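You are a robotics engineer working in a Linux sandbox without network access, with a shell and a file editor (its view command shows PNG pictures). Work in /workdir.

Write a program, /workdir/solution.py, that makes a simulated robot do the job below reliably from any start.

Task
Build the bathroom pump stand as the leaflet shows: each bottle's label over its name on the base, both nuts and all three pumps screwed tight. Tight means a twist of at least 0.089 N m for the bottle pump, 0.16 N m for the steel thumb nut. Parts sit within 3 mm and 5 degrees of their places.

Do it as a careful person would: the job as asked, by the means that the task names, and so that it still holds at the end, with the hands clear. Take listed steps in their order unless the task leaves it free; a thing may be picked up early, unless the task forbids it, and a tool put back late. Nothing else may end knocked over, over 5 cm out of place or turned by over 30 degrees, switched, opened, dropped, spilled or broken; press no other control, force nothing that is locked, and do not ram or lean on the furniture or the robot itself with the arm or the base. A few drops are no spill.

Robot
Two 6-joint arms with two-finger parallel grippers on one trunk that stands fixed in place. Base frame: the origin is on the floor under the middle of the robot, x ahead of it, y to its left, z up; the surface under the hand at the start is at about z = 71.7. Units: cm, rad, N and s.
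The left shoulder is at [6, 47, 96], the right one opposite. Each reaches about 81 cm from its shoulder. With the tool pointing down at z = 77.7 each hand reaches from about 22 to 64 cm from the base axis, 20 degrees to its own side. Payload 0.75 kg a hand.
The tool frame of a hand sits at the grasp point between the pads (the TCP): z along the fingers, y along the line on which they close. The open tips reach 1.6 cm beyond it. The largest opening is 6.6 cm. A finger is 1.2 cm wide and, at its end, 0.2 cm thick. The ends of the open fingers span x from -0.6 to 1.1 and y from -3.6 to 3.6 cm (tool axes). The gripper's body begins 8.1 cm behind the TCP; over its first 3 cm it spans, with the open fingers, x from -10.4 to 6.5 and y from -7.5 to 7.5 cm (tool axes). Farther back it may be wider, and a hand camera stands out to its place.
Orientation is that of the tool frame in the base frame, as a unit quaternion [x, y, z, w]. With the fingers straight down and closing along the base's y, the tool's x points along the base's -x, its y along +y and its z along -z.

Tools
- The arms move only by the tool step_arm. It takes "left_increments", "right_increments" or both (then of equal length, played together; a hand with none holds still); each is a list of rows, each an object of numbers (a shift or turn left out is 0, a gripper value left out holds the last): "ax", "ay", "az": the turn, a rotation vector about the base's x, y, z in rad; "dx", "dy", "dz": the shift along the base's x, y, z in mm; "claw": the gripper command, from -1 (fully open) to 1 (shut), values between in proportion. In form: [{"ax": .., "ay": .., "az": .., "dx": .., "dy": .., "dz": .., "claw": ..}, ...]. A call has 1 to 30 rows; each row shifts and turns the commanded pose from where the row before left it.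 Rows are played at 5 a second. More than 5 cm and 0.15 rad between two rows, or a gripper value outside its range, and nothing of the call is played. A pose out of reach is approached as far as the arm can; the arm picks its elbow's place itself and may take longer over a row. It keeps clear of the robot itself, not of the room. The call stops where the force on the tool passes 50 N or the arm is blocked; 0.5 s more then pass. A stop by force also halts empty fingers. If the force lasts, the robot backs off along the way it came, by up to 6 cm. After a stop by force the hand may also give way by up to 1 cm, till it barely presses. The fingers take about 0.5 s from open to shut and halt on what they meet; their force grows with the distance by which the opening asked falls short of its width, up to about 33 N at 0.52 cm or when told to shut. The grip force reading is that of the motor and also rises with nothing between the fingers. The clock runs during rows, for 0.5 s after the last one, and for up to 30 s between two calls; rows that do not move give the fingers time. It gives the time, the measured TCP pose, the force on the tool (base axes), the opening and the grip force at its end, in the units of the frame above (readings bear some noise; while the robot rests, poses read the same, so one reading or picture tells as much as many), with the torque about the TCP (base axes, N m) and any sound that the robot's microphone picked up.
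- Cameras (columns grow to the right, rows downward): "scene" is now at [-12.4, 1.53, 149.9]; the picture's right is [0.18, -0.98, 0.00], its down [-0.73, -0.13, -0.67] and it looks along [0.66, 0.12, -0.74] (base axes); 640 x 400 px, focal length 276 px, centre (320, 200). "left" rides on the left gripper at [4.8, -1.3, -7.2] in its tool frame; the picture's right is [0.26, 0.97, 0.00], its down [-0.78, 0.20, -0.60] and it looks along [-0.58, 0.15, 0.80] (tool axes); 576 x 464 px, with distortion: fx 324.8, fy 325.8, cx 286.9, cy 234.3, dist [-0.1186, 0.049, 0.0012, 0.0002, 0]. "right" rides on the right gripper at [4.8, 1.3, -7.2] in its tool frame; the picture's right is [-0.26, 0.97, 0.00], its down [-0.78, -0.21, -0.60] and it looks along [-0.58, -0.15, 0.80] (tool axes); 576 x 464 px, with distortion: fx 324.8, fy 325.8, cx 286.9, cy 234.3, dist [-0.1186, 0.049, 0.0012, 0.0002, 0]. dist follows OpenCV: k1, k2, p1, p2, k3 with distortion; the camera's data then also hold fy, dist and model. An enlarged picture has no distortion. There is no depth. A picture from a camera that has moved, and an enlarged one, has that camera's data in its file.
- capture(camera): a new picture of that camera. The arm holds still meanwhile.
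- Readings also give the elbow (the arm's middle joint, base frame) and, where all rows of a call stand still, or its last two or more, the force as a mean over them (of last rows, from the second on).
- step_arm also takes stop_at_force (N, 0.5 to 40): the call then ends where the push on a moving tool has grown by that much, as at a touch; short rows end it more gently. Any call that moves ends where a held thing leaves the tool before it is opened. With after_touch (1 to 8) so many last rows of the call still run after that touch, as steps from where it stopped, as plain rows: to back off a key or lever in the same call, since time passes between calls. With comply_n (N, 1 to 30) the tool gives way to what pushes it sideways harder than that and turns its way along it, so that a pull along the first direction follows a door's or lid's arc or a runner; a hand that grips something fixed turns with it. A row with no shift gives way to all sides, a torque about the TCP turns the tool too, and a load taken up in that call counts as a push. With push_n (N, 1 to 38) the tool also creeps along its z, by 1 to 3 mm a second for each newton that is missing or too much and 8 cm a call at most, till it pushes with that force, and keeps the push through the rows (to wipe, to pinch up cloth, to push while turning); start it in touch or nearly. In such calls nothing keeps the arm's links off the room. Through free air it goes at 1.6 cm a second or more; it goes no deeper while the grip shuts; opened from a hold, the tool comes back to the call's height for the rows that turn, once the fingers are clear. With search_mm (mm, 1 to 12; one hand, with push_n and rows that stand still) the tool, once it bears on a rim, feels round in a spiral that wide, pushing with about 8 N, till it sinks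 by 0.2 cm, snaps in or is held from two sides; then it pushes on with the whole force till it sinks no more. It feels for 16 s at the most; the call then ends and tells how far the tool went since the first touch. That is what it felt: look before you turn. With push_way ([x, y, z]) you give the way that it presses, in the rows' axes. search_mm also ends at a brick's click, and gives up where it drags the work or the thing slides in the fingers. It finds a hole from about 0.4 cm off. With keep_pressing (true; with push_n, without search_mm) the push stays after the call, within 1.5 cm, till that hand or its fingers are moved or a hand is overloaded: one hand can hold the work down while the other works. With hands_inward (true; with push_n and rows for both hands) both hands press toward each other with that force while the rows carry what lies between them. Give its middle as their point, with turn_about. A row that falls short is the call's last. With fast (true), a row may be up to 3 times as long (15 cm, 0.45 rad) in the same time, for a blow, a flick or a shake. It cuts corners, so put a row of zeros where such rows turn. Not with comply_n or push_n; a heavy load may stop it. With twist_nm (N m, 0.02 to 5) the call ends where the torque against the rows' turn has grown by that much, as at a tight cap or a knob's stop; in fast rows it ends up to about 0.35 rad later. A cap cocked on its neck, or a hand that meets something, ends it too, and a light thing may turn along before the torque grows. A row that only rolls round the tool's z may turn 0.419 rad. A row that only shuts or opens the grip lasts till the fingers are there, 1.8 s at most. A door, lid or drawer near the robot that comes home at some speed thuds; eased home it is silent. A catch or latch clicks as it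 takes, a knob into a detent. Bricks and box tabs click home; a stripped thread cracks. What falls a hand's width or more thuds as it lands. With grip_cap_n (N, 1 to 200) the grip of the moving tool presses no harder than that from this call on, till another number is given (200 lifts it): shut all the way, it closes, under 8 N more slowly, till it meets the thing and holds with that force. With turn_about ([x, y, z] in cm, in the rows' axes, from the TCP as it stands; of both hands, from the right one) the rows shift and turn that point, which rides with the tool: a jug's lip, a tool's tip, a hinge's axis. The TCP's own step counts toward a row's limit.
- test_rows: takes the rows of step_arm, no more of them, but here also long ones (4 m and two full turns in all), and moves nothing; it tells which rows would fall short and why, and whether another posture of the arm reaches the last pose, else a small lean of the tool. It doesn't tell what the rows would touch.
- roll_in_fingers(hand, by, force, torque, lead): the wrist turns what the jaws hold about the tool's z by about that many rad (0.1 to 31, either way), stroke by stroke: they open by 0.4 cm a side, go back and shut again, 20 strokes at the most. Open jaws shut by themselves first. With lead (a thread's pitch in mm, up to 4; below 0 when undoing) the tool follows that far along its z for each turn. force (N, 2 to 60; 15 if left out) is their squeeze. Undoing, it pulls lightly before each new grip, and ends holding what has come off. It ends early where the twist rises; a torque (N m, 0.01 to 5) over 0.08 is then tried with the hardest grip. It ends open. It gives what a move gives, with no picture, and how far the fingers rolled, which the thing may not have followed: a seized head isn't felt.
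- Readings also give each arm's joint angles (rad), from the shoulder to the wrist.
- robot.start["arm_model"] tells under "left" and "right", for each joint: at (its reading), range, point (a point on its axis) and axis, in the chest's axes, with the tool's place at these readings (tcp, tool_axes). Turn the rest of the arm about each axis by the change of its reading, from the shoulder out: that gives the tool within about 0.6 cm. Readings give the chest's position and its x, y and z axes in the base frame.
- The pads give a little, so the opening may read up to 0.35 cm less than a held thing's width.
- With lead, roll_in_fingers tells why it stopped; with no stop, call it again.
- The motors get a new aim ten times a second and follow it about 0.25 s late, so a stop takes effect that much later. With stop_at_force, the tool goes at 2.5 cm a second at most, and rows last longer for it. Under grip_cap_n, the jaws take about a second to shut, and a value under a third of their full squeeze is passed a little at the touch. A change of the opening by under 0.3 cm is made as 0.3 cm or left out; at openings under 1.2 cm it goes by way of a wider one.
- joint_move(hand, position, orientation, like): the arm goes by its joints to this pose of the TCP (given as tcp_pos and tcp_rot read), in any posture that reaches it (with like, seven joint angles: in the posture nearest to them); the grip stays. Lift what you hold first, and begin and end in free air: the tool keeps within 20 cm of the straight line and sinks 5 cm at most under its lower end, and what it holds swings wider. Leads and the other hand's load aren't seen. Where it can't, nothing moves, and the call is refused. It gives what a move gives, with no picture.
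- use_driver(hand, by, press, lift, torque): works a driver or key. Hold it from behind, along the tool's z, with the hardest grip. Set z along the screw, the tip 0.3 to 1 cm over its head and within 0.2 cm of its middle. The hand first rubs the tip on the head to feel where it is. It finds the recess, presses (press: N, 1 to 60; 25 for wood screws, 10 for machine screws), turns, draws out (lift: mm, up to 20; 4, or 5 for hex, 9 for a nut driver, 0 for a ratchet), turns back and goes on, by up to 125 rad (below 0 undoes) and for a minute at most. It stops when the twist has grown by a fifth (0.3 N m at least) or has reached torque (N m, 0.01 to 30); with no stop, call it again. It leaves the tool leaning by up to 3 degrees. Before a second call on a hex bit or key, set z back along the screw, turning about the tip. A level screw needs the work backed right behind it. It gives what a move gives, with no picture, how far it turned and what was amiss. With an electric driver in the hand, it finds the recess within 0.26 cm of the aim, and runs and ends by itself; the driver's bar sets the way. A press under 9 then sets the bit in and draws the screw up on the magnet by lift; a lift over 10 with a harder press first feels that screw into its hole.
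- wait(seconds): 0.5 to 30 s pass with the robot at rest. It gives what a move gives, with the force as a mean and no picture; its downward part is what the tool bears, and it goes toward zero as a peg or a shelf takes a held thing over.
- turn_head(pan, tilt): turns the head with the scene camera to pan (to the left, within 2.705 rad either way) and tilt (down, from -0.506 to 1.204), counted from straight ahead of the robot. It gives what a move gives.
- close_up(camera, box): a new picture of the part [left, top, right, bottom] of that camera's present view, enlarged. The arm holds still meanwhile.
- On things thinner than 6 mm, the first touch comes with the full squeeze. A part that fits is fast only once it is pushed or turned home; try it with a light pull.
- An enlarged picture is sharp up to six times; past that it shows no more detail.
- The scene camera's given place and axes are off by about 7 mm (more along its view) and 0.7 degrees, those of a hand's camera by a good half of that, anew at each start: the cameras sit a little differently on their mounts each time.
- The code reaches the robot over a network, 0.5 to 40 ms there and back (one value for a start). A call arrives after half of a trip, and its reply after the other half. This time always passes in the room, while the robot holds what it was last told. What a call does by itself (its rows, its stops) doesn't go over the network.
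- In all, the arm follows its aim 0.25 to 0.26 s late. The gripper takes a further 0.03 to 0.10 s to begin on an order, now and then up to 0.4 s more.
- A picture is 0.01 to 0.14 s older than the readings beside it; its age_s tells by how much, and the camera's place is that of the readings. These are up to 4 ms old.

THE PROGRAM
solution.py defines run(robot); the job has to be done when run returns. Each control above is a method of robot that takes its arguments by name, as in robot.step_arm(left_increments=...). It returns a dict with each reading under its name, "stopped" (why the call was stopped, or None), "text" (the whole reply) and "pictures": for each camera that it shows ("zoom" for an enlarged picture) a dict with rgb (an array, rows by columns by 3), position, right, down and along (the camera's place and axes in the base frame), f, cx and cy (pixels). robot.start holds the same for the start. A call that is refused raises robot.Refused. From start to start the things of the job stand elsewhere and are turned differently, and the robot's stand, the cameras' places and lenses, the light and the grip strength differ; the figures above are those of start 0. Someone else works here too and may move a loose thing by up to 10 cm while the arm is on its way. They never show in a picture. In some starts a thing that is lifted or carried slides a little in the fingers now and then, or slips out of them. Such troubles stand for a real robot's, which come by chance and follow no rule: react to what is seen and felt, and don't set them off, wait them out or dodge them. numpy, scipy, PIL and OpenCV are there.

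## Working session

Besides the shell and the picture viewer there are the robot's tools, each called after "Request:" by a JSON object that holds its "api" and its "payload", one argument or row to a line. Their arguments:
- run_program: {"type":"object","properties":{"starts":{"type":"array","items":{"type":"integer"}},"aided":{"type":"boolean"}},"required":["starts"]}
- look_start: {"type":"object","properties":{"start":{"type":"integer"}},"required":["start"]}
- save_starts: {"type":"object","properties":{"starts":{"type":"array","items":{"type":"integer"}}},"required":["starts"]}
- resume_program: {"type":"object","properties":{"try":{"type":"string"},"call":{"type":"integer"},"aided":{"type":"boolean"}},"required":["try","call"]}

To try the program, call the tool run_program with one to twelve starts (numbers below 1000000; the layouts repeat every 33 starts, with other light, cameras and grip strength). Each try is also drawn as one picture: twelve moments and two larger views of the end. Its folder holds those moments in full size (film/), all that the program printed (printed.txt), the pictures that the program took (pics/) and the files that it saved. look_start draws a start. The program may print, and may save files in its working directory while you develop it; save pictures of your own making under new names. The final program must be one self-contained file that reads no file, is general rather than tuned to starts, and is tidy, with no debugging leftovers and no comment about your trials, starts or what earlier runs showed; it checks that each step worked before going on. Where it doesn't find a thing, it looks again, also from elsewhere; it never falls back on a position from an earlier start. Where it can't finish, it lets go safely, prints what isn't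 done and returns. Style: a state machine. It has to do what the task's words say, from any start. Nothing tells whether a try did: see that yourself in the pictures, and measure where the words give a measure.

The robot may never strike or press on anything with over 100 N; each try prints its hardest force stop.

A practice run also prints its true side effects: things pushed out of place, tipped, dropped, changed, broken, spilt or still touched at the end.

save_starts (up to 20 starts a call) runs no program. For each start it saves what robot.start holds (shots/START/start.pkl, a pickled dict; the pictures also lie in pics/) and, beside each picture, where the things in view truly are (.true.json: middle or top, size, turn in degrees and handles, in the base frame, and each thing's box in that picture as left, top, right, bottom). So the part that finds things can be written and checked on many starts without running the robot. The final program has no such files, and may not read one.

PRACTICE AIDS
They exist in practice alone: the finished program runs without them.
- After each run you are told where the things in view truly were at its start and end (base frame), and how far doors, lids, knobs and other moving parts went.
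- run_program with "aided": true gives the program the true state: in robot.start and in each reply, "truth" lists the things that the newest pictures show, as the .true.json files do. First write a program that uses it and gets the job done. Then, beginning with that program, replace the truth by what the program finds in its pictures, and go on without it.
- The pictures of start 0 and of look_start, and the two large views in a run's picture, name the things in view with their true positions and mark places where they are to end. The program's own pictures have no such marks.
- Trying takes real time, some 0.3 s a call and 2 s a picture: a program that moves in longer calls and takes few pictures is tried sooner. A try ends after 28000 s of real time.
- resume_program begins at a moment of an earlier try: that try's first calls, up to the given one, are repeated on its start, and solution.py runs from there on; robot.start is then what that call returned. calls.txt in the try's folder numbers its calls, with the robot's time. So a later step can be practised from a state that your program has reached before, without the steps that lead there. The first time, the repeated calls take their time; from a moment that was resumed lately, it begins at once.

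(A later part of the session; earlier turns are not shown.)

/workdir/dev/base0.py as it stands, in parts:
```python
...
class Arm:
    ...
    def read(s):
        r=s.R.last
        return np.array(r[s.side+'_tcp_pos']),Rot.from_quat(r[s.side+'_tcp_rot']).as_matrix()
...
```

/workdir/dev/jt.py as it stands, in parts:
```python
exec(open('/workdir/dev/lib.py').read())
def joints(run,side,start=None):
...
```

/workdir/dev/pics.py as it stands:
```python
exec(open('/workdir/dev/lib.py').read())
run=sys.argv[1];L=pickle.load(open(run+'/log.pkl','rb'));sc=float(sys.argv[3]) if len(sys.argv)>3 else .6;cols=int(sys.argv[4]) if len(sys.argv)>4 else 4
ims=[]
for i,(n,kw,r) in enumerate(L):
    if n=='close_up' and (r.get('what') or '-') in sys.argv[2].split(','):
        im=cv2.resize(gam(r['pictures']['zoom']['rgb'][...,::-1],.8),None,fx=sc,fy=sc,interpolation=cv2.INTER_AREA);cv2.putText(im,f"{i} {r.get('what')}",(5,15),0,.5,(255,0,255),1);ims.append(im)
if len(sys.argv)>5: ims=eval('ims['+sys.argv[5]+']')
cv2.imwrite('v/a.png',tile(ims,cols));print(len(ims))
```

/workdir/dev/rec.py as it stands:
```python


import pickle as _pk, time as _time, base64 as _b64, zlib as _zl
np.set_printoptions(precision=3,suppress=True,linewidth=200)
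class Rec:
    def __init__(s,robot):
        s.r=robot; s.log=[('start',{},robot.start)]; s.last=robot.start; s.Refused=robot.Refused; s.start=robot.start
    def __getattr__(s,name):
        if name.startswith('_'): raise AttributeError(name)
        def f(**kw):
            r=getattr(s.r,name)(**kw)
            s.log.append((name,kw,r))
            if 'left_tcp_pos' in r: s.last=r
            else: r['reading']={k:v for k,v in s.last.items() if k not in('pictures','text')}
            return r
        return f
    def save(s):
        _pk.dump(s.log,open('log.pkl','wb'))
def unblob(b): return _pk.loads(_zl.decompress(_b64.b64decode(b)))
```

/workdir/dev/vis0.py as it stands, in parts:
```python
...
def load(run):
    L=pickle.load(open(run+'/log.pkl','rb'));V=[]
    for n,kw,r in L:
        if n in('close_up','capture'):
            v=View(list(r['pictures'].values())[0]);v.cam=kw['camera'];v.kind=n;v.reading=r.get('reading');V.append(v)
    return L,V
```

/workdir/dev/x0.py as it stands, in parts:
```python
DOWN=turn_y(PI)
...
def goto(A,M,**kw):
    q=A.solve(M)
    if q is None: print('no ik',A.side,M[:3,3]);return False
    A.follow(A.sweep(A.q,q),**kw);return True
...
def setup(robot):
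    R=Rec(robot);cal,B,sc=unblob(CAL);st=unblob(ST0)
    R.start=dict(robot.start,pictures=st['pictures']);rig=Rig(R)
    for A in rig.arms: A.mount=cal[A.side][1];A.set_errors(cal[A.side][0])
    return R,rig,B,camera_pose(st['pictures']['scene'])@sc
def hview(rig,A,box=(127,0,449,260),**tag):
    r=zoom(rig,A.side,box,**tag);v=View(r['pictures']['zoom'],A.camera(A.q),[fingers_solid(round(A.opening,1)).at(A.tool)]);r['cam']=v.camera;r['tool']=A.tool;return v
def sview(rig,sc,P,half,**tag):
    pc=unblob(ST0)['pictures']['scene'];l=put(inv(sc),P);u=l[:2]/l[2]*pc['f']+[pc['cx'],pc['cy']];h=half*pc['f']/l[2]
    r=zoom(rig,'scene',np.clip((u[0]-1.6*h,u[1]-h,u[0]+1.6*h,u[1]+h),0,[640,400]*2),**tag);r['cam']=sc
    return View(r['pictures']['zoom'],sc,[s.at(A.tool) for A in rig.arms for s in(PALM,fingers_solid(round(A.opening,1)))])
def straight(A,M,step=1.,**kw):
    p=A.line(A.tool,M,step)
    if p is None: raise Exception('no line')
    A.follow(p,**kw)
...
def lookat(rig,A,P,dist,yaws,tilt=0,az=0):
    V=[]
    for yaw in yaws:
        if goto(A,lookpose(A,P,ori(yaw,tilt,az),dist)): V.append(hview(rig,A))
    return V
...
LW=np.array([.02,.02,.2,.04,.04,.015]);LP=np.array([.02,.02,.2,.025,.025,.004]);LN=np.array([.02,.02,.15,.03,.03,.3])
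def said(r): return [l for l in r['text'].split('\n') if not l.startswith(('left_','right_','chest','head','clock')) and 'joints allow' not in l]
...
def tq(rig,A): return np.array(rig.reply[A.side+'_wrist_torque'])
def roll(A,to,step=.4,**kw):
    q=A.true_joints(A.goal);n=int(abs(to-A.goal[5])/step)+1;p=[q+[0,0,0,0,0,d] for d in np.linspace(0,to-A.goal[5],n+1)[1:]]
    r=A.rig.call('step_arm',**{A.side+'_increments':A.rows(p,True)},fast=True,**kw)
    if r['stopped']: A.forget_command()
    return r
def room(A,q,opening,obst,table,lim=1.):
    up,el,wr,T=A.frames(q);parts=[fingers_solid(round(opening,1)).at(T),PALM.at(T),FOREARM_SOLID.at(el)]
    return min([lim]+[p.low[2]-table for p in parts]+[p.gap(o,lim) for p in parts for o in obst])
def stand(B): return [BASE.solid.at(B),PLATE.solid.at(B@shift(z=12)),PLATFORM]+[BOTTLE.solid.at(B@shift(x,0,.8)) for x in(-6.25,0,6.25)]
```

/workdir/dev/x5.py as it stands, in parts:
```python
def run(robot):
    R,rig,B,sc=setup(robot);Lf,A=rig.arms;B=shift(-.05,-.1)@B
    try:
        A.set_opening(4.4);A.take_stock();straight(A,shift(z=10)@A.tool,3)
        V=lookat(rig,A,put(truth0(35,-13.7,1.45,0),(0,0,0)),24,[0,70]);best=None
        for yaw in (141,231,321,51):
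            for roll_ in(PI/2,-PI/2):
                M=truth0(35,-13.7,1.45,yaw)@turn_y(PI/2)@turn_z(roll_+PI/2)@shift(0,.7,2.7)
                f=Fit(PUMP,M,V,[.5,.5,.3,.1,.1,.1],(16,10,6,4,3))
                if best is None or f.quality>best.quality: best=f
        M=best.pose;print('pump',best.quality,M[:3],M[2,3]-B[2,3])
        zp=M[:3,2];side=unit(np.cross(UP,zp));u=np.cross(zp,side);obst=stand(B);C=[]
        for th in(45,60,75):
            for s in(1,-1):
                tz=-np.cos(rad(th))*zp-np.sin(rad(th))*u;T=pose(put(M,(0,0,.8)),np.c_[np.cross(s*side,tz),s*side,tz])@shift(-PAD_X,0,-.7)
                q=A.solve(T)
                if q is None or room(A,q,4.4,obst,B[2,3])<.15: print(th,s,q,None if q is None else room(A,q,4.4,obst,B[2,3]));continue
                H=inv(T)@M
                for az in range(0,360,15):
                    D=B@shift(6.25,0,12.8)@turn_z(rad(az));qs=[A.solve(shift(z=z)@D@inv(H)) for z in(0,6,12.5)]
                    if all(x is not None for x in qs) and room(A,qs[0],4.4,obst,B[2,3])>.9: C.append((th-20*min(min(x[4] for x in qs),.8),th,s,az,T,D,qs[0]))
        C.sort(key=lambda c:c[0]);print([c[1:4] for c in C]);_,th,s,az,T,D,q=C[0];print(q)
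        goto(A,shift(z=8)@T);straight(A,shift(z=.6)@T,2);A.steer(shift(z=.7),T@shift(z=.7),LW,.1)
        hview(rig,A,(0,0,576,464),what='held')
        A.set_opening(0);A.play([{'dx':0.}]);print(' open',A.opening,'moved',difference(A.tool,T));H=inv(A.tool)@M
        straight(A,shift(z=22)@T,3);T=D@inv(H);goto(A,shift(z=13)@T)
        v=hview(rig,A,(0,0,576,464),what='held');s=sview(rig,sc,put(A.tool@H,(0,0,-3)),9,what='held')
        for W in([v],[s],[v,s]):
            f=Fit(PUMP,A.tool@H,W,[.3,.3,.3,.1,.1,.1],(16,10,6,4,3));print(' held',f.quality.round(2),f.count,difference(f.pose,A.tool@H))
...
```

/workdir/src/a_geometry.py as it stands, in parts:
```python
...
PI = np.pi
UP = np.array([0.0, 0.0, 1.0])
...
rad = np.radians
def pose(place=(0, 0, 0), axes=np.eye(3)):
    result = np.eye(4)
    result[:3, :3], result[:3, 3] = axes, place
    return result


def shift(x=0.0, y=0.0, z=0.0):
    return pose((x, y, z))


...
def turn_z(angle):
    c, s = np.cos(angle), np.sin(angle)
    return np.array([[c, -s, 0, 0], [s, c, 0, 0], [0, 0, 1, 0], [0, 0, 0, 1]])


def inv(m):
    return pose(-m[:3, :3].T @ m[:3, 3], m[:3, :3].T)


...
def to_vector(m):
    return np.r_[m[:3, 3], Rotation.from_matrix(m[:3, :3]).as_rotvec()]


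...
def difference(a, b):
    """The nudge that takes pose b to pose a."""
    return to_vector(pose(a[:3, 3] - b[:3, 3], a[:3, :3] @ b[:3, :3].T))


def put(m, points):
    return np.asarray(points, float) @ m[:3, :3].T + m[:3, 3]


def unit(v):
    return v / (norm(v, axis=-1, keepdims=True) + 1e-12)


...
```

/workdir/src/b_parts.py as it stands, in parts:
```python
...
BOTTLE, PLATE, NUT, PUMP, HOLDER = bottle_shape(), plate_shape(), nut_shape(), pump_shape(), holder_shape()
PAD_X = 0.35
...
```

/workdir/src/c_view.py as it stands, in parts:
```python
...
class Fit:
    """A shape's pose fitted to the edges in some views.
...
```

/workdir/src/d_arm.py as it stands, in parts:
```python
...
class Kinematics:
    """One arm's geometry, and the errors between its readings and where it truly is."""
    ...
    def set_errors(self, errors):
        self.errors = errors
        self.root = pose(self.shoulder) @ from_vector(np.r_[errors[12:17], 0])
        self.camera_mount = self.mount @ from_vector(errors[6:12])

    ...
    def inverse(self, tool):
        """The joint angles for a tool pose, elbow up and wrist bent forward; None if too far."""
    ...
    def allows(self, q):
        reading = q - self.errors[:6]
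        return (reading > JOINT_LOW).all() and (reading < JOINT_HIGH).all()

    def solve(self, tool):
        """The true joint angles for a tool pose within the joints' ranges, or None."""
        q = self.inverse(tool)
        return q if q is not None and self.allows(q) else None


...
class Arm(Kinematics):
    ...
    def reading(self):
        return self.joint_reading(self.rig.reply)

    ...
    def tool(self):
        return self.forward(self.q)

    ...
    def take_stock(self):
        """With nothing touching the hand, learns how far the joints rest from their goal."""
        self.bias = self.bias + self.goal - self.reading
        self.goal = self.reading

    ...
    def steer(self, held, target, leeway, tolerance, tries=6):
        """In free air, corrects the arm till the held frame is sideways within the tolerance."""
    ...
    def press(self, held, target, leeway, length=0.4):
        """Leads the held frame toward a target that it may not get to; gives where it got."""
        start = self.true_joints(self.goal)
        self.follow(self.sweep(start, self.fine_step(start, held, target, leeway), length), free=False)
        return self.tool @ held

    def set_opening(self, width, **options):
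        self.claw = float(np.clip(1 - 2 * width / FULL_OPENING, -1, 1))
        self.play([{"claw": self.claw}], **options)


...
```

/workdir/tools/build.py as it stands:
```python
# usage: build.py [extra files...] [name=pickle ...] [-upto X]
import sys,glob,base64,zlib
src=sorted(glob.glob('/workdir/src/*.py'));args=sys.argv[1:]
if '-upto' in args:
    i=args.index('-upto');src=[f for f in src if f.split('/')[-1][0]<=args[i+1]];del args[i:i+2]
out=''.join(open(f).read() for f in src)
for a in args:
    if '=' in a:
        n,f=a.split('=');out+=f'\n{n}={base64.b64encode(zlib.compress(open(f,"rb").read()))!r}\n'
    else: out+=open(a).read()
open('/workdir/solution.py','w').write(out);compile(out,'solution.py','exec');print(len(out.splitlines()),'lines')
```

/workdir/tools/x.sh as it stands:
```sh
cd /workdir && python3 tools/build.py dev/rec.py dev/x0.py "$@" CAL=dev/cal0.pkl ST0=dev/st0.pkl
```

Request:
{"api": "resume_program", "payload": {
  "try": "018_start0",
  "call": 206,
  "aided": true
}}

```text
start 0: the program crashed; ended at 313 s after 6 calls; force stops 0; side effects: none; picture: runs/020_start0/film.png
truly, at the start (base frame, cm): pump stand base middle [29.8, 7.2, 78.6], turned -84.0 degrees; square shampoo bottle middle [28.3, 34.5, 78.4], turned -80.0 degrees; square conditioner bottle middle [38.4, 39.9, 78.4], turned 166.0 degrees; square body wash bottle middle [48.0, 53.6, 78.4], turned 44.0 degrees; collar plate middle [45.9, 11.8, 73.5], turned -69.0 degrees; bottle pump middle [57.9, -25.5, 74.0], turned -126.0 degrees; bottle pump middle [56.2, -11.7, 73.1], turned -173.0 degrees; bottle pump middle [35.0, -13.7, 73.1], turned 141.0 degrees; steel thumb nut middle [47.4, -40.6, 72.4], turned 93.0 degrees; steel thumb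 nut middle [30.1, -32.4, 72.4], turned -94.0 degrees; wooden pump holder middle [50.1, -17.8, 77.1], turned -82.0 degrees; wooden plate rest middle [45.9, 11.8, 72.5], turned -69.0 degrees; pump stand leaflet middle [68.9, 18.4, 84.9], turned -85.0 degrees
truly, at the end (base frame, cm): pump stand base middle [29.7, 7.1, 78.6], turned -84.0 degrees; square shampoo bottle middle [29.1, 13.3, 79.2], turned -84.0 degrees; square conditioner bottle middle [29.7, 7.2, 79.2], turned -84.0 degrees; square body wash bottle middle [30.4, 1.0, 79.2], turned -83.0 degrees; collar plate middle [29.7, 7.2, 84.0], turned -84.0 degrees; bottle pump middle [57.9, -25.5, 74.0], turned -126.0 degrees; bottle pump middle [56.2, -11.7, 73.1], turned -173.0 degrees; bottle pump middle [35.0, -13.7, 73.1], turned 141.0 degrees; steel thumb nut middle [47.4, -40.6, 72.4], turned 93.0 degrees; steel thumb nut middle [30.9, -4.3, 84.9], turned 71.0 degrees; wooden pump holder middle [50.1, -17.8, 77.1], turned -82.0 degrees; wooden plate rest middle [45.9, 11.8, 72.5], turned -69.0 degrees
pump 0.8385964912280702 [[  0.016   0.779   0.626  36.401]
 [ -0.006  -0.626   0.78  -12.281]
 [  1.     -0.016  -0.006  72.989]] 1.3759801808223386
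45 1 None None
45 -1 None None
60 1 None None
60 -1 None None
75 1 [ 0.857  0.932  1.209 -0.014  1.267 -0.031] -0.37890084857265194
75 -1 None None
[]
Traceback (most recent call last):
  File "solution.py", line 871, in run
    C.sort(key=lambda c:c[0]);print([c[1:4] for c in C]);_,th,s,az,T,D,q=C[0];print(q)
                                                                         ~^^^
IndexError: list index out of range
```

```bash
cd /workdir && python3 dev/pics.py runs/020_start0 held .6 5; tail -3 runs/020_start0/calls.txt
```

```text
210 309.7 s close_up
211 312.5 s step_arm
212 312.5 s close_upTraceback (most recent call last):
  File "/workdir/dev/pics.py", line 8, in <module>
    cv2.imwrite('v/a.png',tile(ims,cols));print(len(ims))
                          ~~~~^^^^^^^^^^
  File "<string>", line 17, in tile
ValueError: max() iterable argument is empty
```

```bash
cd /workdir && python3 - <<'E'
import pickle
st=pickle.load(open('shots/0/start.pkl','rb'))
for j in st['arm_model']['right']['joints'] if isinstance(st['arm_model']['right'],dict) and 'joints' in st['arm_model']['right'] else [st['arm_model']['right']]: print(j)
E
```

```text
{'at': [0.90757, 0.29199, 0.0, 1.35542, 0.00052, 1.51721, 0.89989], 'range': [[-3.05433, 3.05433], [-1.81514, 1.22173], [0.0, 0.0], [0.03491, 3.10669], [-3.05433, 3.05433], [-1.8326, 2.19911], [-3.05433, 3.05433]], 'point': [[6.0, -47.0, -4.81], [6.0, -47.0, 0.0], [6.0, -47.0, 0.0], [14.83, -35.7, 27.02], [27.11, -19.99, 25.48], [33.24, -12.13, 24.72], [33.09, -12.32, 14.25]], 'axis': [[0.0, 0.0, 1.0], [-0.788, 0.6157, 0.0], [0.0, 0.0, 0.0], [-0.788, 0.6157, 0.0], [0.6139, 0.7857, -0.0766], [-0.788, 0.6157, 0.0005], [-0.0146, -0.0179, -0.9997]], 'slides': [False, False, False, False, False, False, False], 'tcp': [32.96, -12.49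, 4.75], 'tool_axes': [[-0.9999, -0.0068, 0.0139], [-0.007, 0.9998, -0.0178], [-0.0138, -0.0179, -0.9997]]}
```

```bash
cd /workdir && python3 - <<'E'
s=open('dev/x5.py').read()
s=s.replace('''        for th in(45,60,75):
            for s in(1,-1):
''','''        side0,u0=side,u
        for th in(45,52,60,68,75,82,90):
            for s,ro in itertools.product((1,-1),(0,-.15,.15,-.3,.3)):
                side=side0*np.cos(ro)+u0*np.sin(ro);u=np.cross(zp,side)
''')
s=s.replace("if q is None or room(A,q,4.4,obst,B[2,3])<.15: print(th,s,q,None if q is None else room(A,q,4.4,obst,B[2,3]));continue","if q is None or room(A,q,3.8,obst,B[2,3])<.1: continue")
s=s.replace("@shift(-PAD_X,0,-.7)","@shift(-PAD_X,0,-1.0)").replace("A.set_opening(4.4);A.take_stock();straight","A.set_opening(3.8);A.take_stock();straight")
s=s.replace("C.append((th-20*","C.append((th+40*abs(ro)-20*").replace("th,s,az,T,D,qs[0]","th,(s,ro),az,T,D,qs[0]").replace("for c in C])","for c in C[:12]])")
open('dev/x5.py','w').write(s)
E
sh tools/x.sh dev/x5.py
```

```text
895 lines
```

Request:
{"api": "resume_program", "payload": {
  "try": "018_start0",
  "call": 206,
  "aided": true
}}

```text
start 0: the program crashed; ended at 313 s after 6 calls; force stops 0; side effects: none; picture: runs/021_start0/film.png
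truly, at the start (base frame, cm): pump stand base middle [29.8, 7.2, 78.6], turned -84.0 degrees; square shampoo bottle middle [28.3, 34.5, 78.4], turned -80.0 degrees; square conditioner bottle middle [38.4, 39.9, 78.4], turned 166.0 degrees; square body wash bottle middle [48.0, 53.6, 78.4], turned 44.0 degrees; collar plate middle [45.9, 11.8, 73.5], turned -69.0 degrees; bottle pump middle [57.9, -25.5, 74.0], turned -126.0 degrees; bottle pump middle [56.2, -11.7, 73.1], turned -173.0 degrees; bottle pump middle [35.0, -13.7, 73.1], turned 141.0 degrees; steel thumb nut middle [47.4, -40.6, 72.4], turned 93.0 degrees; steel thumb nut middle [30.1, -32.4, 72.4], turned -94.0 degrees; wooden pump holder middle [50.1, -17.8, 77.1], turned -82.0 degrees; wooden plate rest middle [45.9, 11.8, 72.5], turned -69.0 degrees; pump stand leaflet middle [68.9, 18.4, 84.9], turned -85.0 degrees
truly, at the end (base frame, cm): pump stand base middle [29.7, 7.1, 78.6], turned -84.0 degrees; square shampoo bottle middle [29.1, 13.3, 79.2], turned -84.0 degrees; square conditioner bottle middle [29.7, 7.2, 79.2], turned -84.0 degrees; square body wash bottle middle [30.4, 1.0, 79.2], turned -83.0 degrees; collar plate middle [29.7, 7.2, 84.0], turned -84.0 degrees; bottle pump middle [57.9, -25.5, 74.0], turned -126.0 degrees; bottle pump middle [56.2, -11.7, 73.1], turned -173.0 degrees; bottle pump middle [35.0, -13.7, 73.1], turned 141.0 degrees; steel thumb nut middle [47.4, -40.6, 72.4], turned 93.0 degrees; steel thumb nut middle [30.9, -4.3, 84.9], turned 71.0 degrees; wooden pump holder middle [50.1, -17.8, 77.1], turned -82.0 degrees; wooden plate rest middle [45.9, 11.8, 72.5], turned -69.0 degrees
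pump 0.8515901060070671 [[  0.018   0.779   0.627  36.42 ]
 [ -0.012  -0.626   0.779 -12.271]
 [  1.     -0.022  -0.002  72.932]] 1.3192376294168895
[]
Traceback (most recent call last):
  File "solution.py", line 873, in run
    C.sort(key=lambda c:c[0]);print([c[1:4] for c in C[:12]]);_,th,s,az,T,D,q=C[0];print(q)
                                                                              ~^^^
IndexError: list index out of range
```

```bash
cd /workdir && python3 dev/pics.py runs/021_start0 held .6 5; tail -3 runs/021_start0/calls.txt
```

```text
210 309.7 s close_up
211 312.5 s step_arm
212 312.6 s close_upTraceback (most recent call last):
  File "/workdir/dev/pics.py", line 8, in <module>
    cv2.imwrite('v/a.png',tile(ims,cols));print(len(ims))
                          ~~~~^^^^^^^^^^
  File "<string>", line 17, in tile
ValueError: max() iterable argument is empty
```

```bash
cd /workdir && cat > dev/t2.py <<'E'
exec(open('/workdir/dev/lib.py').read());exec(open('/workdir/dev/x0.py').read())
cal,B,sc=pickle.load(open('dev/cal0.pkl','rb'));st=pickle.load(open('dev/st0.pkl','rb'));A=Kinematics('right',st);A.set_errors(cal['right'][0]);print(np.degrees(A.errors[:6]))
M=np.array([[0.018,0.779,0.627,36.42],[-0.012,-0.626,0.779,-12.271],[1,-0.022,-0.002,72.96],[0,0,0,1]]);zp=M[:3,2];side0=unit(np.cross(UP,zp));u0=np.cross(zp,side0);obst=stand(B)
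for th in(45,60,75,90):
    for s,ro in itertools.product((1,-1),(0,-.3,.3)):
        side=side0*np.cos(ro)+u0*np.sin(ro);u=np.cross(zp,side)
        tz=-np.cos(rad(th))*zp-np.sin(rad(th))*u;T=pose(put(M,(0,0,.8)),np.c_[np.cross(s*side,tz),s*side,tz])@shift(-PAD_X,0,-1)
        q=A.inverse(T);H=inv(T)@M;ok=[]
        for az in range(0,360,15):
            D=B@shift(6.25,0,12.8)@turn_z(rad(az));qs=[A.solve(shift(z=z)@D@inv(H)) for z in(0,6,12.5)]
            if all(x is not None for x in qs): ok.append((az,round(float(room(A,qs[0],4.4,obst,B[2,3])),1)))
        print(th,s,ro,q,q is not None and (A.allows(q),room(A,q,3.8,obst,B[2,3]).__round__(2)),ok if ro==0 else '')
E
python3 dev/t2.py
```

```text
[ 0.584 -0.146 -0.049 -1.869  1.956 -0.855]
45 1 0 None False [(0, 0.3), (15, 0.3), (30, 0.3), (45, 0.3), (60, 0.3), (240, 0.3), (255, 0.3), (270, 0.3), (285, 0.3), (300, 0.3)]
45 1 -0.3 None False 
45 1 0.3 None False 
45 -1 0 None False [(0, 0.3), (15, 0.3), (30, 0.3), (45, 0.3), (60, 0.3), (240, 0.3), (255, 0.3), (270, 0.3), (285, 0.3), (300, 0.3)]
45 -1 -0.3 None False 
45 -1 0.3 None False 
60 1 0 [ 0.86   1.179  0.765 -0.02   1.722 -0.03 ] (np.False_, np.float64(0.21)) [(0, 0.3), (15, 0.3), (30, 0.3), (45, 0.3), (60, 0.3), (240, 0.1), (255, 0.3), (270, 0.3), (285, 0.3), (300, 0.3), (315, 0.3), (345, 0.3)]
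60 1 -0.3 [ 0.952  1.201  0.748 -0.235  1.746  0.165] (np.False_, np.float64(-0.05)) 
60 1 0.3 [ 0.769  1.222  0.704  0.194  1.78  -0.219] (np.False_, np.float64(-0.03)) 
60 -1 0 [ 0.86   1.139  0.835 -0.02   1.692  3.112] (np.False_, np.float64(-0.12)) [(0, 0.4), (15, 0.4), (30, -0.1), (45, -0.2), (60, 0.4), (240, -2.0), (255, -2.1), (270, -2.1), (285, -2.1), (300, -1.7), (315, -0.5), (345, 0.4)]
60 -1 -0.3 [ 0.954  1.161  0.82  -0.232  1.716 -2.967] (np.False_, np.float64(-0.21)) 
60 -1 0.3 [0.766 1.18  0.78  0.192 1.748 2.913] (np.False_, np.float64(-0.04)) 
75 1 0 [ 0.857  0.927  1.208 -0.013  1.27  -0.03 ] (np.True_, np.float64(-0.34)) [(0, 0.1), (15, 0.1), (30, -0.3), (45, -0.4), (255, -1.1), (270, -1.0), (285, -1.0), (300, -0.2), (345, 0.1)]
75 1 -0.3 [ 0.969  0.95   1.196 -0.281  1.302  0.234] (np.True_, np.float64(-1.27)) 
75 1 0.3 [ 0.745  0.963  1.166  0.251  1.332 -0.286] (np.True_, np.float64(0.02)) 
75 -1 0 [ 0.856  0.902  1.254 -0.013  1.249  3.111] (np.False_, np.float64(-0.34)) [(0, -0.0), (15, -0.3), (30, -0.3), (45, -0.5), (255, -4.7), (270, -4.7), (285, -4.7), (300, -3.5), (315, -0.8), (345, -0.3)]
75 -1 -0.3 [ 0.971  0.925  1.242 -0.282  1.283 -2.9  ] (np.True_, np.float64(-1.37)) 
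75 -1 0.3 [0.742 0.938 1.213 0.251 1.313 2.848] (np.True_, np.float64(0.02)) 
90 1 0 [ 0.853  0.756  1.533 -0.005  0.855 -0.037] (np.True_, np.float64(-0.34)) [(0, -0.0), (15, -0.7), (30, -0.5), (45, -0.7), (255, -1.9), (270, -1.7), (285, -1.4), (300, -1.4)]
90 1 -0.3 [ 0.983  0.781  1.522 -0.387  0.906  0.341] (np.True_, np.float64(-1.34)) 
90 1 0.3 [ 0.724  0.793  1.495  0.365  0.939 -0.398] (np.True_, np.float64(0.13)) 
90 -1 0 [ 0.852  0.738  1.57  -0.005  0.835  3.104] (np.False_, np.float64(-0.34)) [(0, -0.1), (15, -0.7), (30, -0.5), (45, -0.7), (255, -3.2), (270, -3.2), (285, -2.9), (300, -2.1), (315, -2.1), (345, -0.6)]
90 -1 -0.3 [ 0.984  0.764  1.559 -0.393  0.888 -2.79 ] (np.True_, np.float64(-1.34)) 
90 -1 0.3 [0.721 0.775 1.533 0.37  0.922 2.732] (np.True_, np.float64(0.13)) 
```

```bash
cd /workdir && python3 - <<'E'
s=open('dev/x5.py').read()
s=s.replace('''        zp=M[:3,2];side=unit''','''        zp=M[:3,2];side=unit(np.cross(UP,zp));u=np.cross(zp,side);tz=-np.cos(rad(100))*zp-np.sin(rad(100))*u;T=pose(put(M,(0,0,.8)),np.c_[np.cross(side,tz),side,tz])@shift(-PAD_X,0,-1)
        print('room',room(A,A.solve(T),3.8,stand(B),B[2,3]))
        goto(A,T@shift(z=-12));straight(A,T@shift(z=-.6),2);A.steer(shift(z=.7),T@shift(z=.7),LW,.1);A.set_opening(0);H=inv(A.tool)@M;print('open',A.opening)
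        straight(A,T@shift(z=-8),2);M=pose((33,-26,M[2,3]+.1),(turn_z(rad(-100))@M)[:3,:3]);T=M@inv(H);goto(A,shift(z=6)@T);straight(A,T,1);A.set_opening(3.8);straight(A,T@shift(z=-8),2)
        V=lookat(rig,A,put(M,(0,0,-2.5)),24,[0,70]);f=Fit(PUMP,M,V,[.5,.5,.3,.1,.1,.1],(16,10,6,4,3));print('relaid',f.quality,difference(f.pose,M));M=f.pose
        zp=M[:3,2];side=unit''')
s=s.replace("B[2,3])>.9","B[2,3])>.25")
open('dev/x5.py','w').write(s)
E
sh tools/x.sh dev/x5.py
```

```text
900 lines
```

Request:
{"api": "resume_program", "payload": {
  "try": "018_start0",
  "call": 206,
  "aided": true
}}

```text
start 0: the program ran to its end; ended at 363 s after 47 calls; force stops 0; side effects: none; picture: runs/022_start0/film.png
truly, at the start (base frame, cm): pump stand base middle [29.8, 7.2, 78.6], turned -84.0 degrees; square shampoo bottle middle [28.3, 34.5, 78.4], turned -80.0 degrees; square conditioner bottle middle [38.4, 39.9, 78.4], turned 166.0 degrees; square body wash bottle middle [48.0, 53.6, 78.4], turned 44.0 degrees; collar plate middle [45.9, 11.8, 73.5], turned -69.0 degrees; bottle pump middle [57.9, -25.5, 74.0], turned -126.0 degrees; bottle pump middle [56.2, -11.7, 73.1], turned -173.0 degrees; bottle pump middle [35.0, -13.7, 73.1], turned 141.0 degrees; steel thumb nut middle [47.4, -40.6, 72.4], turned 93.0 degrees; steel thumb nut middle [30.1, -32.4, 72.4], turned -94.0 degrees; wooden pump holder middle [50.1, -17.8, 77.1], turned -82.0 degrees; wooden plate rest middle [45.9, 11.8, 72.5], turned -69.0 degrees; pump stand leaflet middle [68.9, 18.4, 84.9], turned -85.0 degrees
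truly, at the end (base frame, cm): pump stand base middle [29.7, 7.1, 78.6], turned -84.0 degrees; square shampoo bottle middle [29.0, 13.3, 79.2], turned -84.0 degrees; square conditioner bottle middle [29.7, 7.2, 79.2], turned -84.0 degrees; square body wash bottle middle [30.3, 0.9, 79.2], turned -84.0 degrees; collar plate middle [29.7, 7.2, 84.0], turned -84.0 degrees; bottle pump middle [57.9, -25.5, 74.0], turned -126.0 degrees; bottle pump middle [29.7, 0.7, 82.7], turned -70.0 degrees; steel thumb nut middle [47.4, -40.6, 72.4], turned 93.0 degrees; steel thumb nut middle [30.9, -4.3, 84.9], turned 71.0 degrees; wooden pump holder middle [50.1, -17.8, 77.1], turned -82.0 degrees; wooden plate rest middle [45.9, 11.8, 72.5], turned -69.0 degrees; pump stand leaflet middle [68.9, 18.4, 84.9], turned -85.0 degrees
pump 0.8546099290780141 [[  0.011   0.78    0.626  36.422]
 [ -0.012  -0.626   0.78  -12.274]
 [  1.     -0.016   0.003  72.95 ]] 1.3369887256934447
room 0.057485653626880406
open 2.92
relaid 0.4838709677419355 [ 0.259  0.214 -0.15  -0.11   0.142  0.04 ]
[(45, (-1, 0), 15), (45, (-1, 0), 30), (45, (-1, 0), 45), (45, (-1, 0), 240), (45, (-1, 0), 255), (45, (-1, 0), 270), (45, (-1, 0), 0), (45, (-1, 0), 285), (45, (-1, -0.15), 15), (45, (-1, -0.15), 30), (45, (-1, -0.15), 45), (45, (-1, -0.15), 60)]
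[0.839 0.618 1.561 0.97  0.951 1.288]
 open 2.96 moved [ 0.032 -0.005 -0.017 -0.008 -0.005 -0.008]
 held 0.44 78 [ 0.116 -0.253  0.128 -0.002  0.045 -0.258]
 held 0.54 126 [ 0.131 -0.062  0.057  0.033  0.035 -0.259]
 held 0.49 198 [ 0.159 -0.062 -0.022  0.033  0.032 -0.25 ]
[ 0.077 -0.104  4.92  -0.005 -0.006  0.004] [1.7 1.5 3.7]
[ 0.058  0.062  2.006 -0.005  0.     0.002] [-1.2  1.6  3.3]
  z 1 [ 0.009  0.122  1.023 -0.015 -0.001 -0.011] [0.8 1.3 2.7] []
  z 0.4 [-0.047  0.164  0.833 -0.016  0.001 -0.01 ] [-5.9 -6.7  5.6] []
[]
 after 0.44 181 [ 0.112 -0.132  0.774 -0.014 -0.012  0.256]
```

```bash
cd /workdir && python3 dev/pics.py runs/022_start0 held .6 5; tail -3 runs/022_start0/calls.txt
```

```text
9
251 363.3 s step_arm
252 363.4 s close_up
253 363.4 s close_up
```

View /workdir/v/a.png

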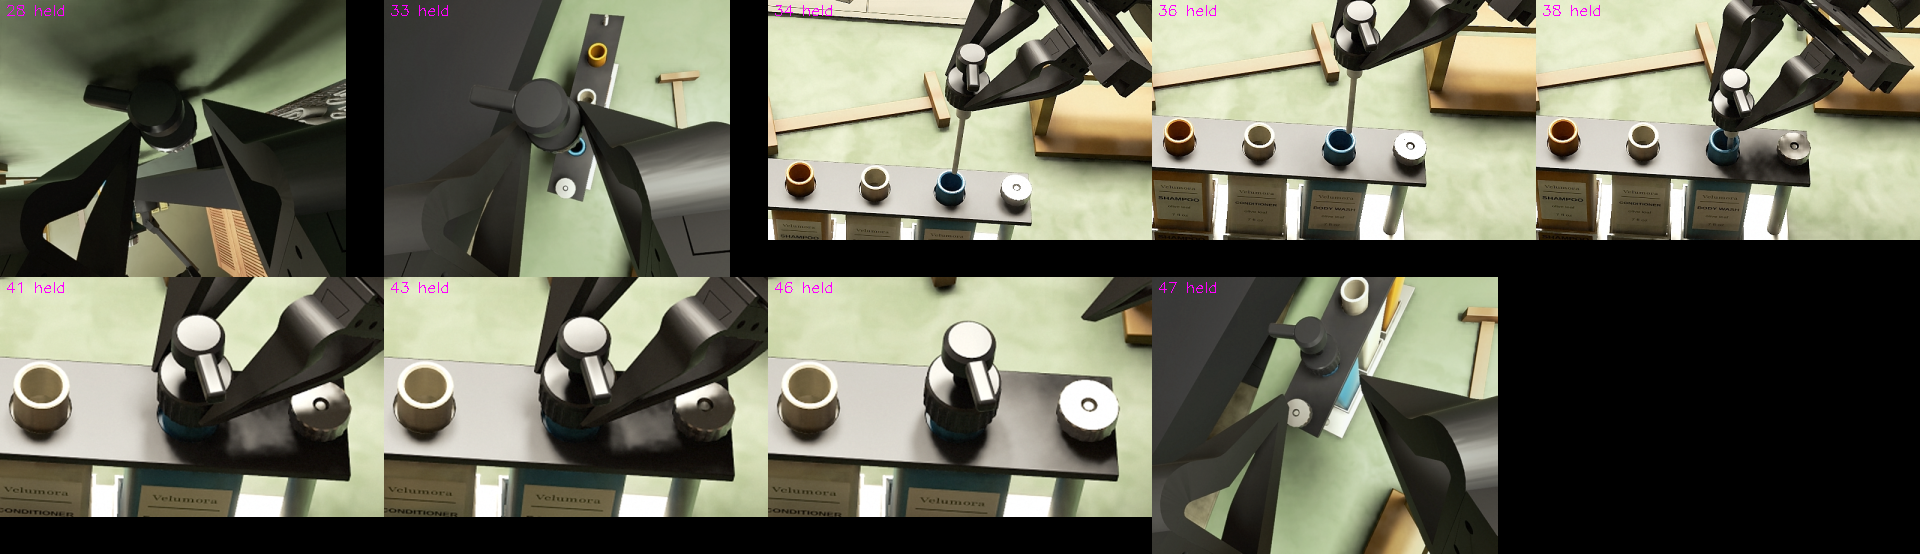

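```bash
cd /workdir && cat > dev/x5.py <<'E'
def run(robot):
    R,rig,B,sc=setup(robot);Lf,A=rig.arms;B=shift(-.05,-.1)@B
    try:
        D=B@shift(6.25,0,13.65)@turn_z(rad(14));H=shift(z=1.0)@DOWN
        straight(A,shift(z=4)@A.tool,2);A.set_opening(4.2)
        z=0;done=False
        for k in range(7):
            best=None
            for a in(PI/2,-PI/2):
                G=turn_z(a)@shift(z=2.2)@DOWN;q=A.solve(D@G)
                if q is not None and (best is None or q[5]<best[0]): best=q[5],G
            G=best[1];H=inv(G)
            goto(A,shift(z=5)@D@G,fast=True);v=hview(rig,A,(150,100,430,325),what='held');s=sview(rig,sc,put(D,(0,0,1)),5,what='held')
            f=Fit(PUMP,D,[v,s],[.1,.1,.3,.02,.02,.2],(16,10,6,4,3),stand(B));print('fit',f.quality.round(2),to_vector(inv(B@shift(6.25,0,12.8))@f.pose))
            straight(A,shift(z=.5)@D@G,1);A.steer(H,D,LN,.08);A.set_opening(0);q0=A.q[5];out=[f'w{A.opening}'];A.press(H,shift(z=-.4)@D,LN)
            while A.goal[5]<2.8:
                r=roll(A,min(2.85,A.goal[5]+(.6 if k<1 else .2)),.3);out.append(f'{A.reading[5]:.2f}:{(inv(B)@A.tool@H)[2,3]:.2f}:{tq(rig,A)[2]:.2f}'+''.join(said(r)))
                if tq(rig,A)[2]>.3: done=True;break
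            print(' '.join(out),len(R.log)-1)
            if done: break
            D=pose(put(B,(6.25,0,(inv(B)@A.tool@H)[2,3])),(D@turn_z(q0-A.q[5]))[:3,:3])
            A.set_opening(4.2);A.take_stock();straight(A,shift(z=5)@A.tool,2)
        hview(rig,A,(150,100,430,325),what='held');sview(rig,sc,put(D,(0,0,1)),5,what='held')
    finally:
        R.save()
E
sh tools/x.sh dev/x5.py
```

```text
878 lines
```

Request:
{"api": "resume_program", "payload": {
  "try": "022_start0",
  "call": 251,
  "aided": true
}}

```text
start 0: the program ran to its end; ended at 462 s after 92 calls; force stops 0; side effects: pumps pump2 is still touched; picture: runs/023_start0/film.png
truly, at the start (base frame, cm): pump stand base middle [29.8, 7.2, 78.6], turned -84.0 degrees; square shampoo bottle middle [28.3, 34.5, 78.4], turned -80.0 degrees; square conditioner bottle middle [38.4, 39.9, 78.4], turned 166.0 degrees; square body wash bottle middle [48.0, 53.6, 78.4], turned 44.0 degrees; collar plate middle [45.9, 11.8, 73.5], turned -69.0 degrees; bottle pump middle [57.9, -25.5, 74.0], turned -126.0 degrees; bottle pump middle [56.2, -11.7, 73.1], turned -173.0 degrees; bottle pump middle [35.0, -13.7, 73.1], turned 141.0 degrees; steel thumb nut middle [47.4, -40.6, 72.4], turned 93.0 degrees; steel thumb nut middle [30.1, -32.4, 72.4], turned -94.0 degrees; wooden pump holder middle [50.1, -17.8, 77.1], turned -82.0 degrees; wooden plate rest middle [45.9, 11.8, 72.5], turned -69.0 degrees; pump stand leaflet middle [68.9, 18.4, 84.9], turned -85.0 degrees
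truly, at the end (base frame, cm): pump stand base middle [29.7, 7.2, 78.6], turned -84.0 degrees; square shampoo bottle middle [29.1, 13.4, 79.2], turned -84.0 degrees; square conditioner bottle middle [29.7, 7.2, 79.2], turned -84.0 degrees; square body wash bottle middle [30.4, 1.0, 79.2], turned -86.0 degrees; collar plate middle [29.7, 7.2, 84.0], turned -84.0 degrees; bottle pump middle [56.2, -11.7, 73.1], turned -173.0 degrees; bottle pump middle [29.8, 0.8, 81.9], turned -73.0 degrees; steel thumb nut middle [30.9, -4.3, 84.9], turned 71.0 degrees; wooden plate rest middle [45.9, 11.8, 72.5], turned -69.0 degrees; wooden pump holder middle [50.1, -17.8, 77.1], turned -82.0 degrees; pump stand leaflet middle [68.9, 18.4, 84.9], turned -85.0 degrees
fit 0.48 [ 0.042 -0.131  0.89  -0.031  0.002  0.244]
w2.92 -1.77:13.65:0.11 -1.18:13.61:0.15 -0.59:13.55:0.16 0.01:13.53:0.12 0.62:13.46:0.08 1.21:13.38:0.14 1.83:13.35:0.16 2.44:13.34:0.08 2.85:13.32:0.11 19
fit 0.51 [ 0.042  0.003  0.378 -0.009 -0.013  1.313]
w2.92 -0.11:13.26:0.14 0.10:13.26:0.11 0.30:13.25:0.15 0.49:13.26:0.13 0.70:13.25:0.14 0.90:13.24:0.11 1.11:13.21:0.15 1.31:13.20:0.16 1.52:13.18:0.15 1.71:13.18:0.16 1.91:13.20:0.15 2.12:13.19:0.14 2.32:13.16:0.17 2.52:13.15:0.16 2.73:13.14:0.13 2.88:13.14:0.12 46
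fit 0.49 [ 0.039  0.071  0.189  0.014 -0.003 -1.831]
w2.92 -0.07:13.20:0.12 0.13:13.18:0.17 0.33:13.18:0.09 0.53:13.15:0.14 0.73:13.14:0.12 0.94:13.12:0.13 1.14:13.11:0.15 1.34:13.12:0.13 1.54:13.11:0.12 1.75:13.09:0.11 1.95:13.09:0.14 2.15:13.09:0.13 2.35:13.07:0.16 2.56:13.06:0.09 2.75:13.04:0.13 2.87:13.04:0.15 73
fit 0.5 [-0.024  0.052 -0.003 -0.005 -0.012  1.343]
w2.92 -0.08:12.94:0.17 0.12:12.93:0.12 0.32:12.89:0.14 0.52:12.87:0.15 0.72:12.86:0.20 0.90:12.84:0.98 90
```

```bash
cd /workdir && python3 dev/pics.py runs/023_start0 held .5 6; tail -3 runs/023_start0/calls.txt
```

```text
10
341 462.2 s step_arm
342 462.2 s close_up
343 462.3 s close_up
```

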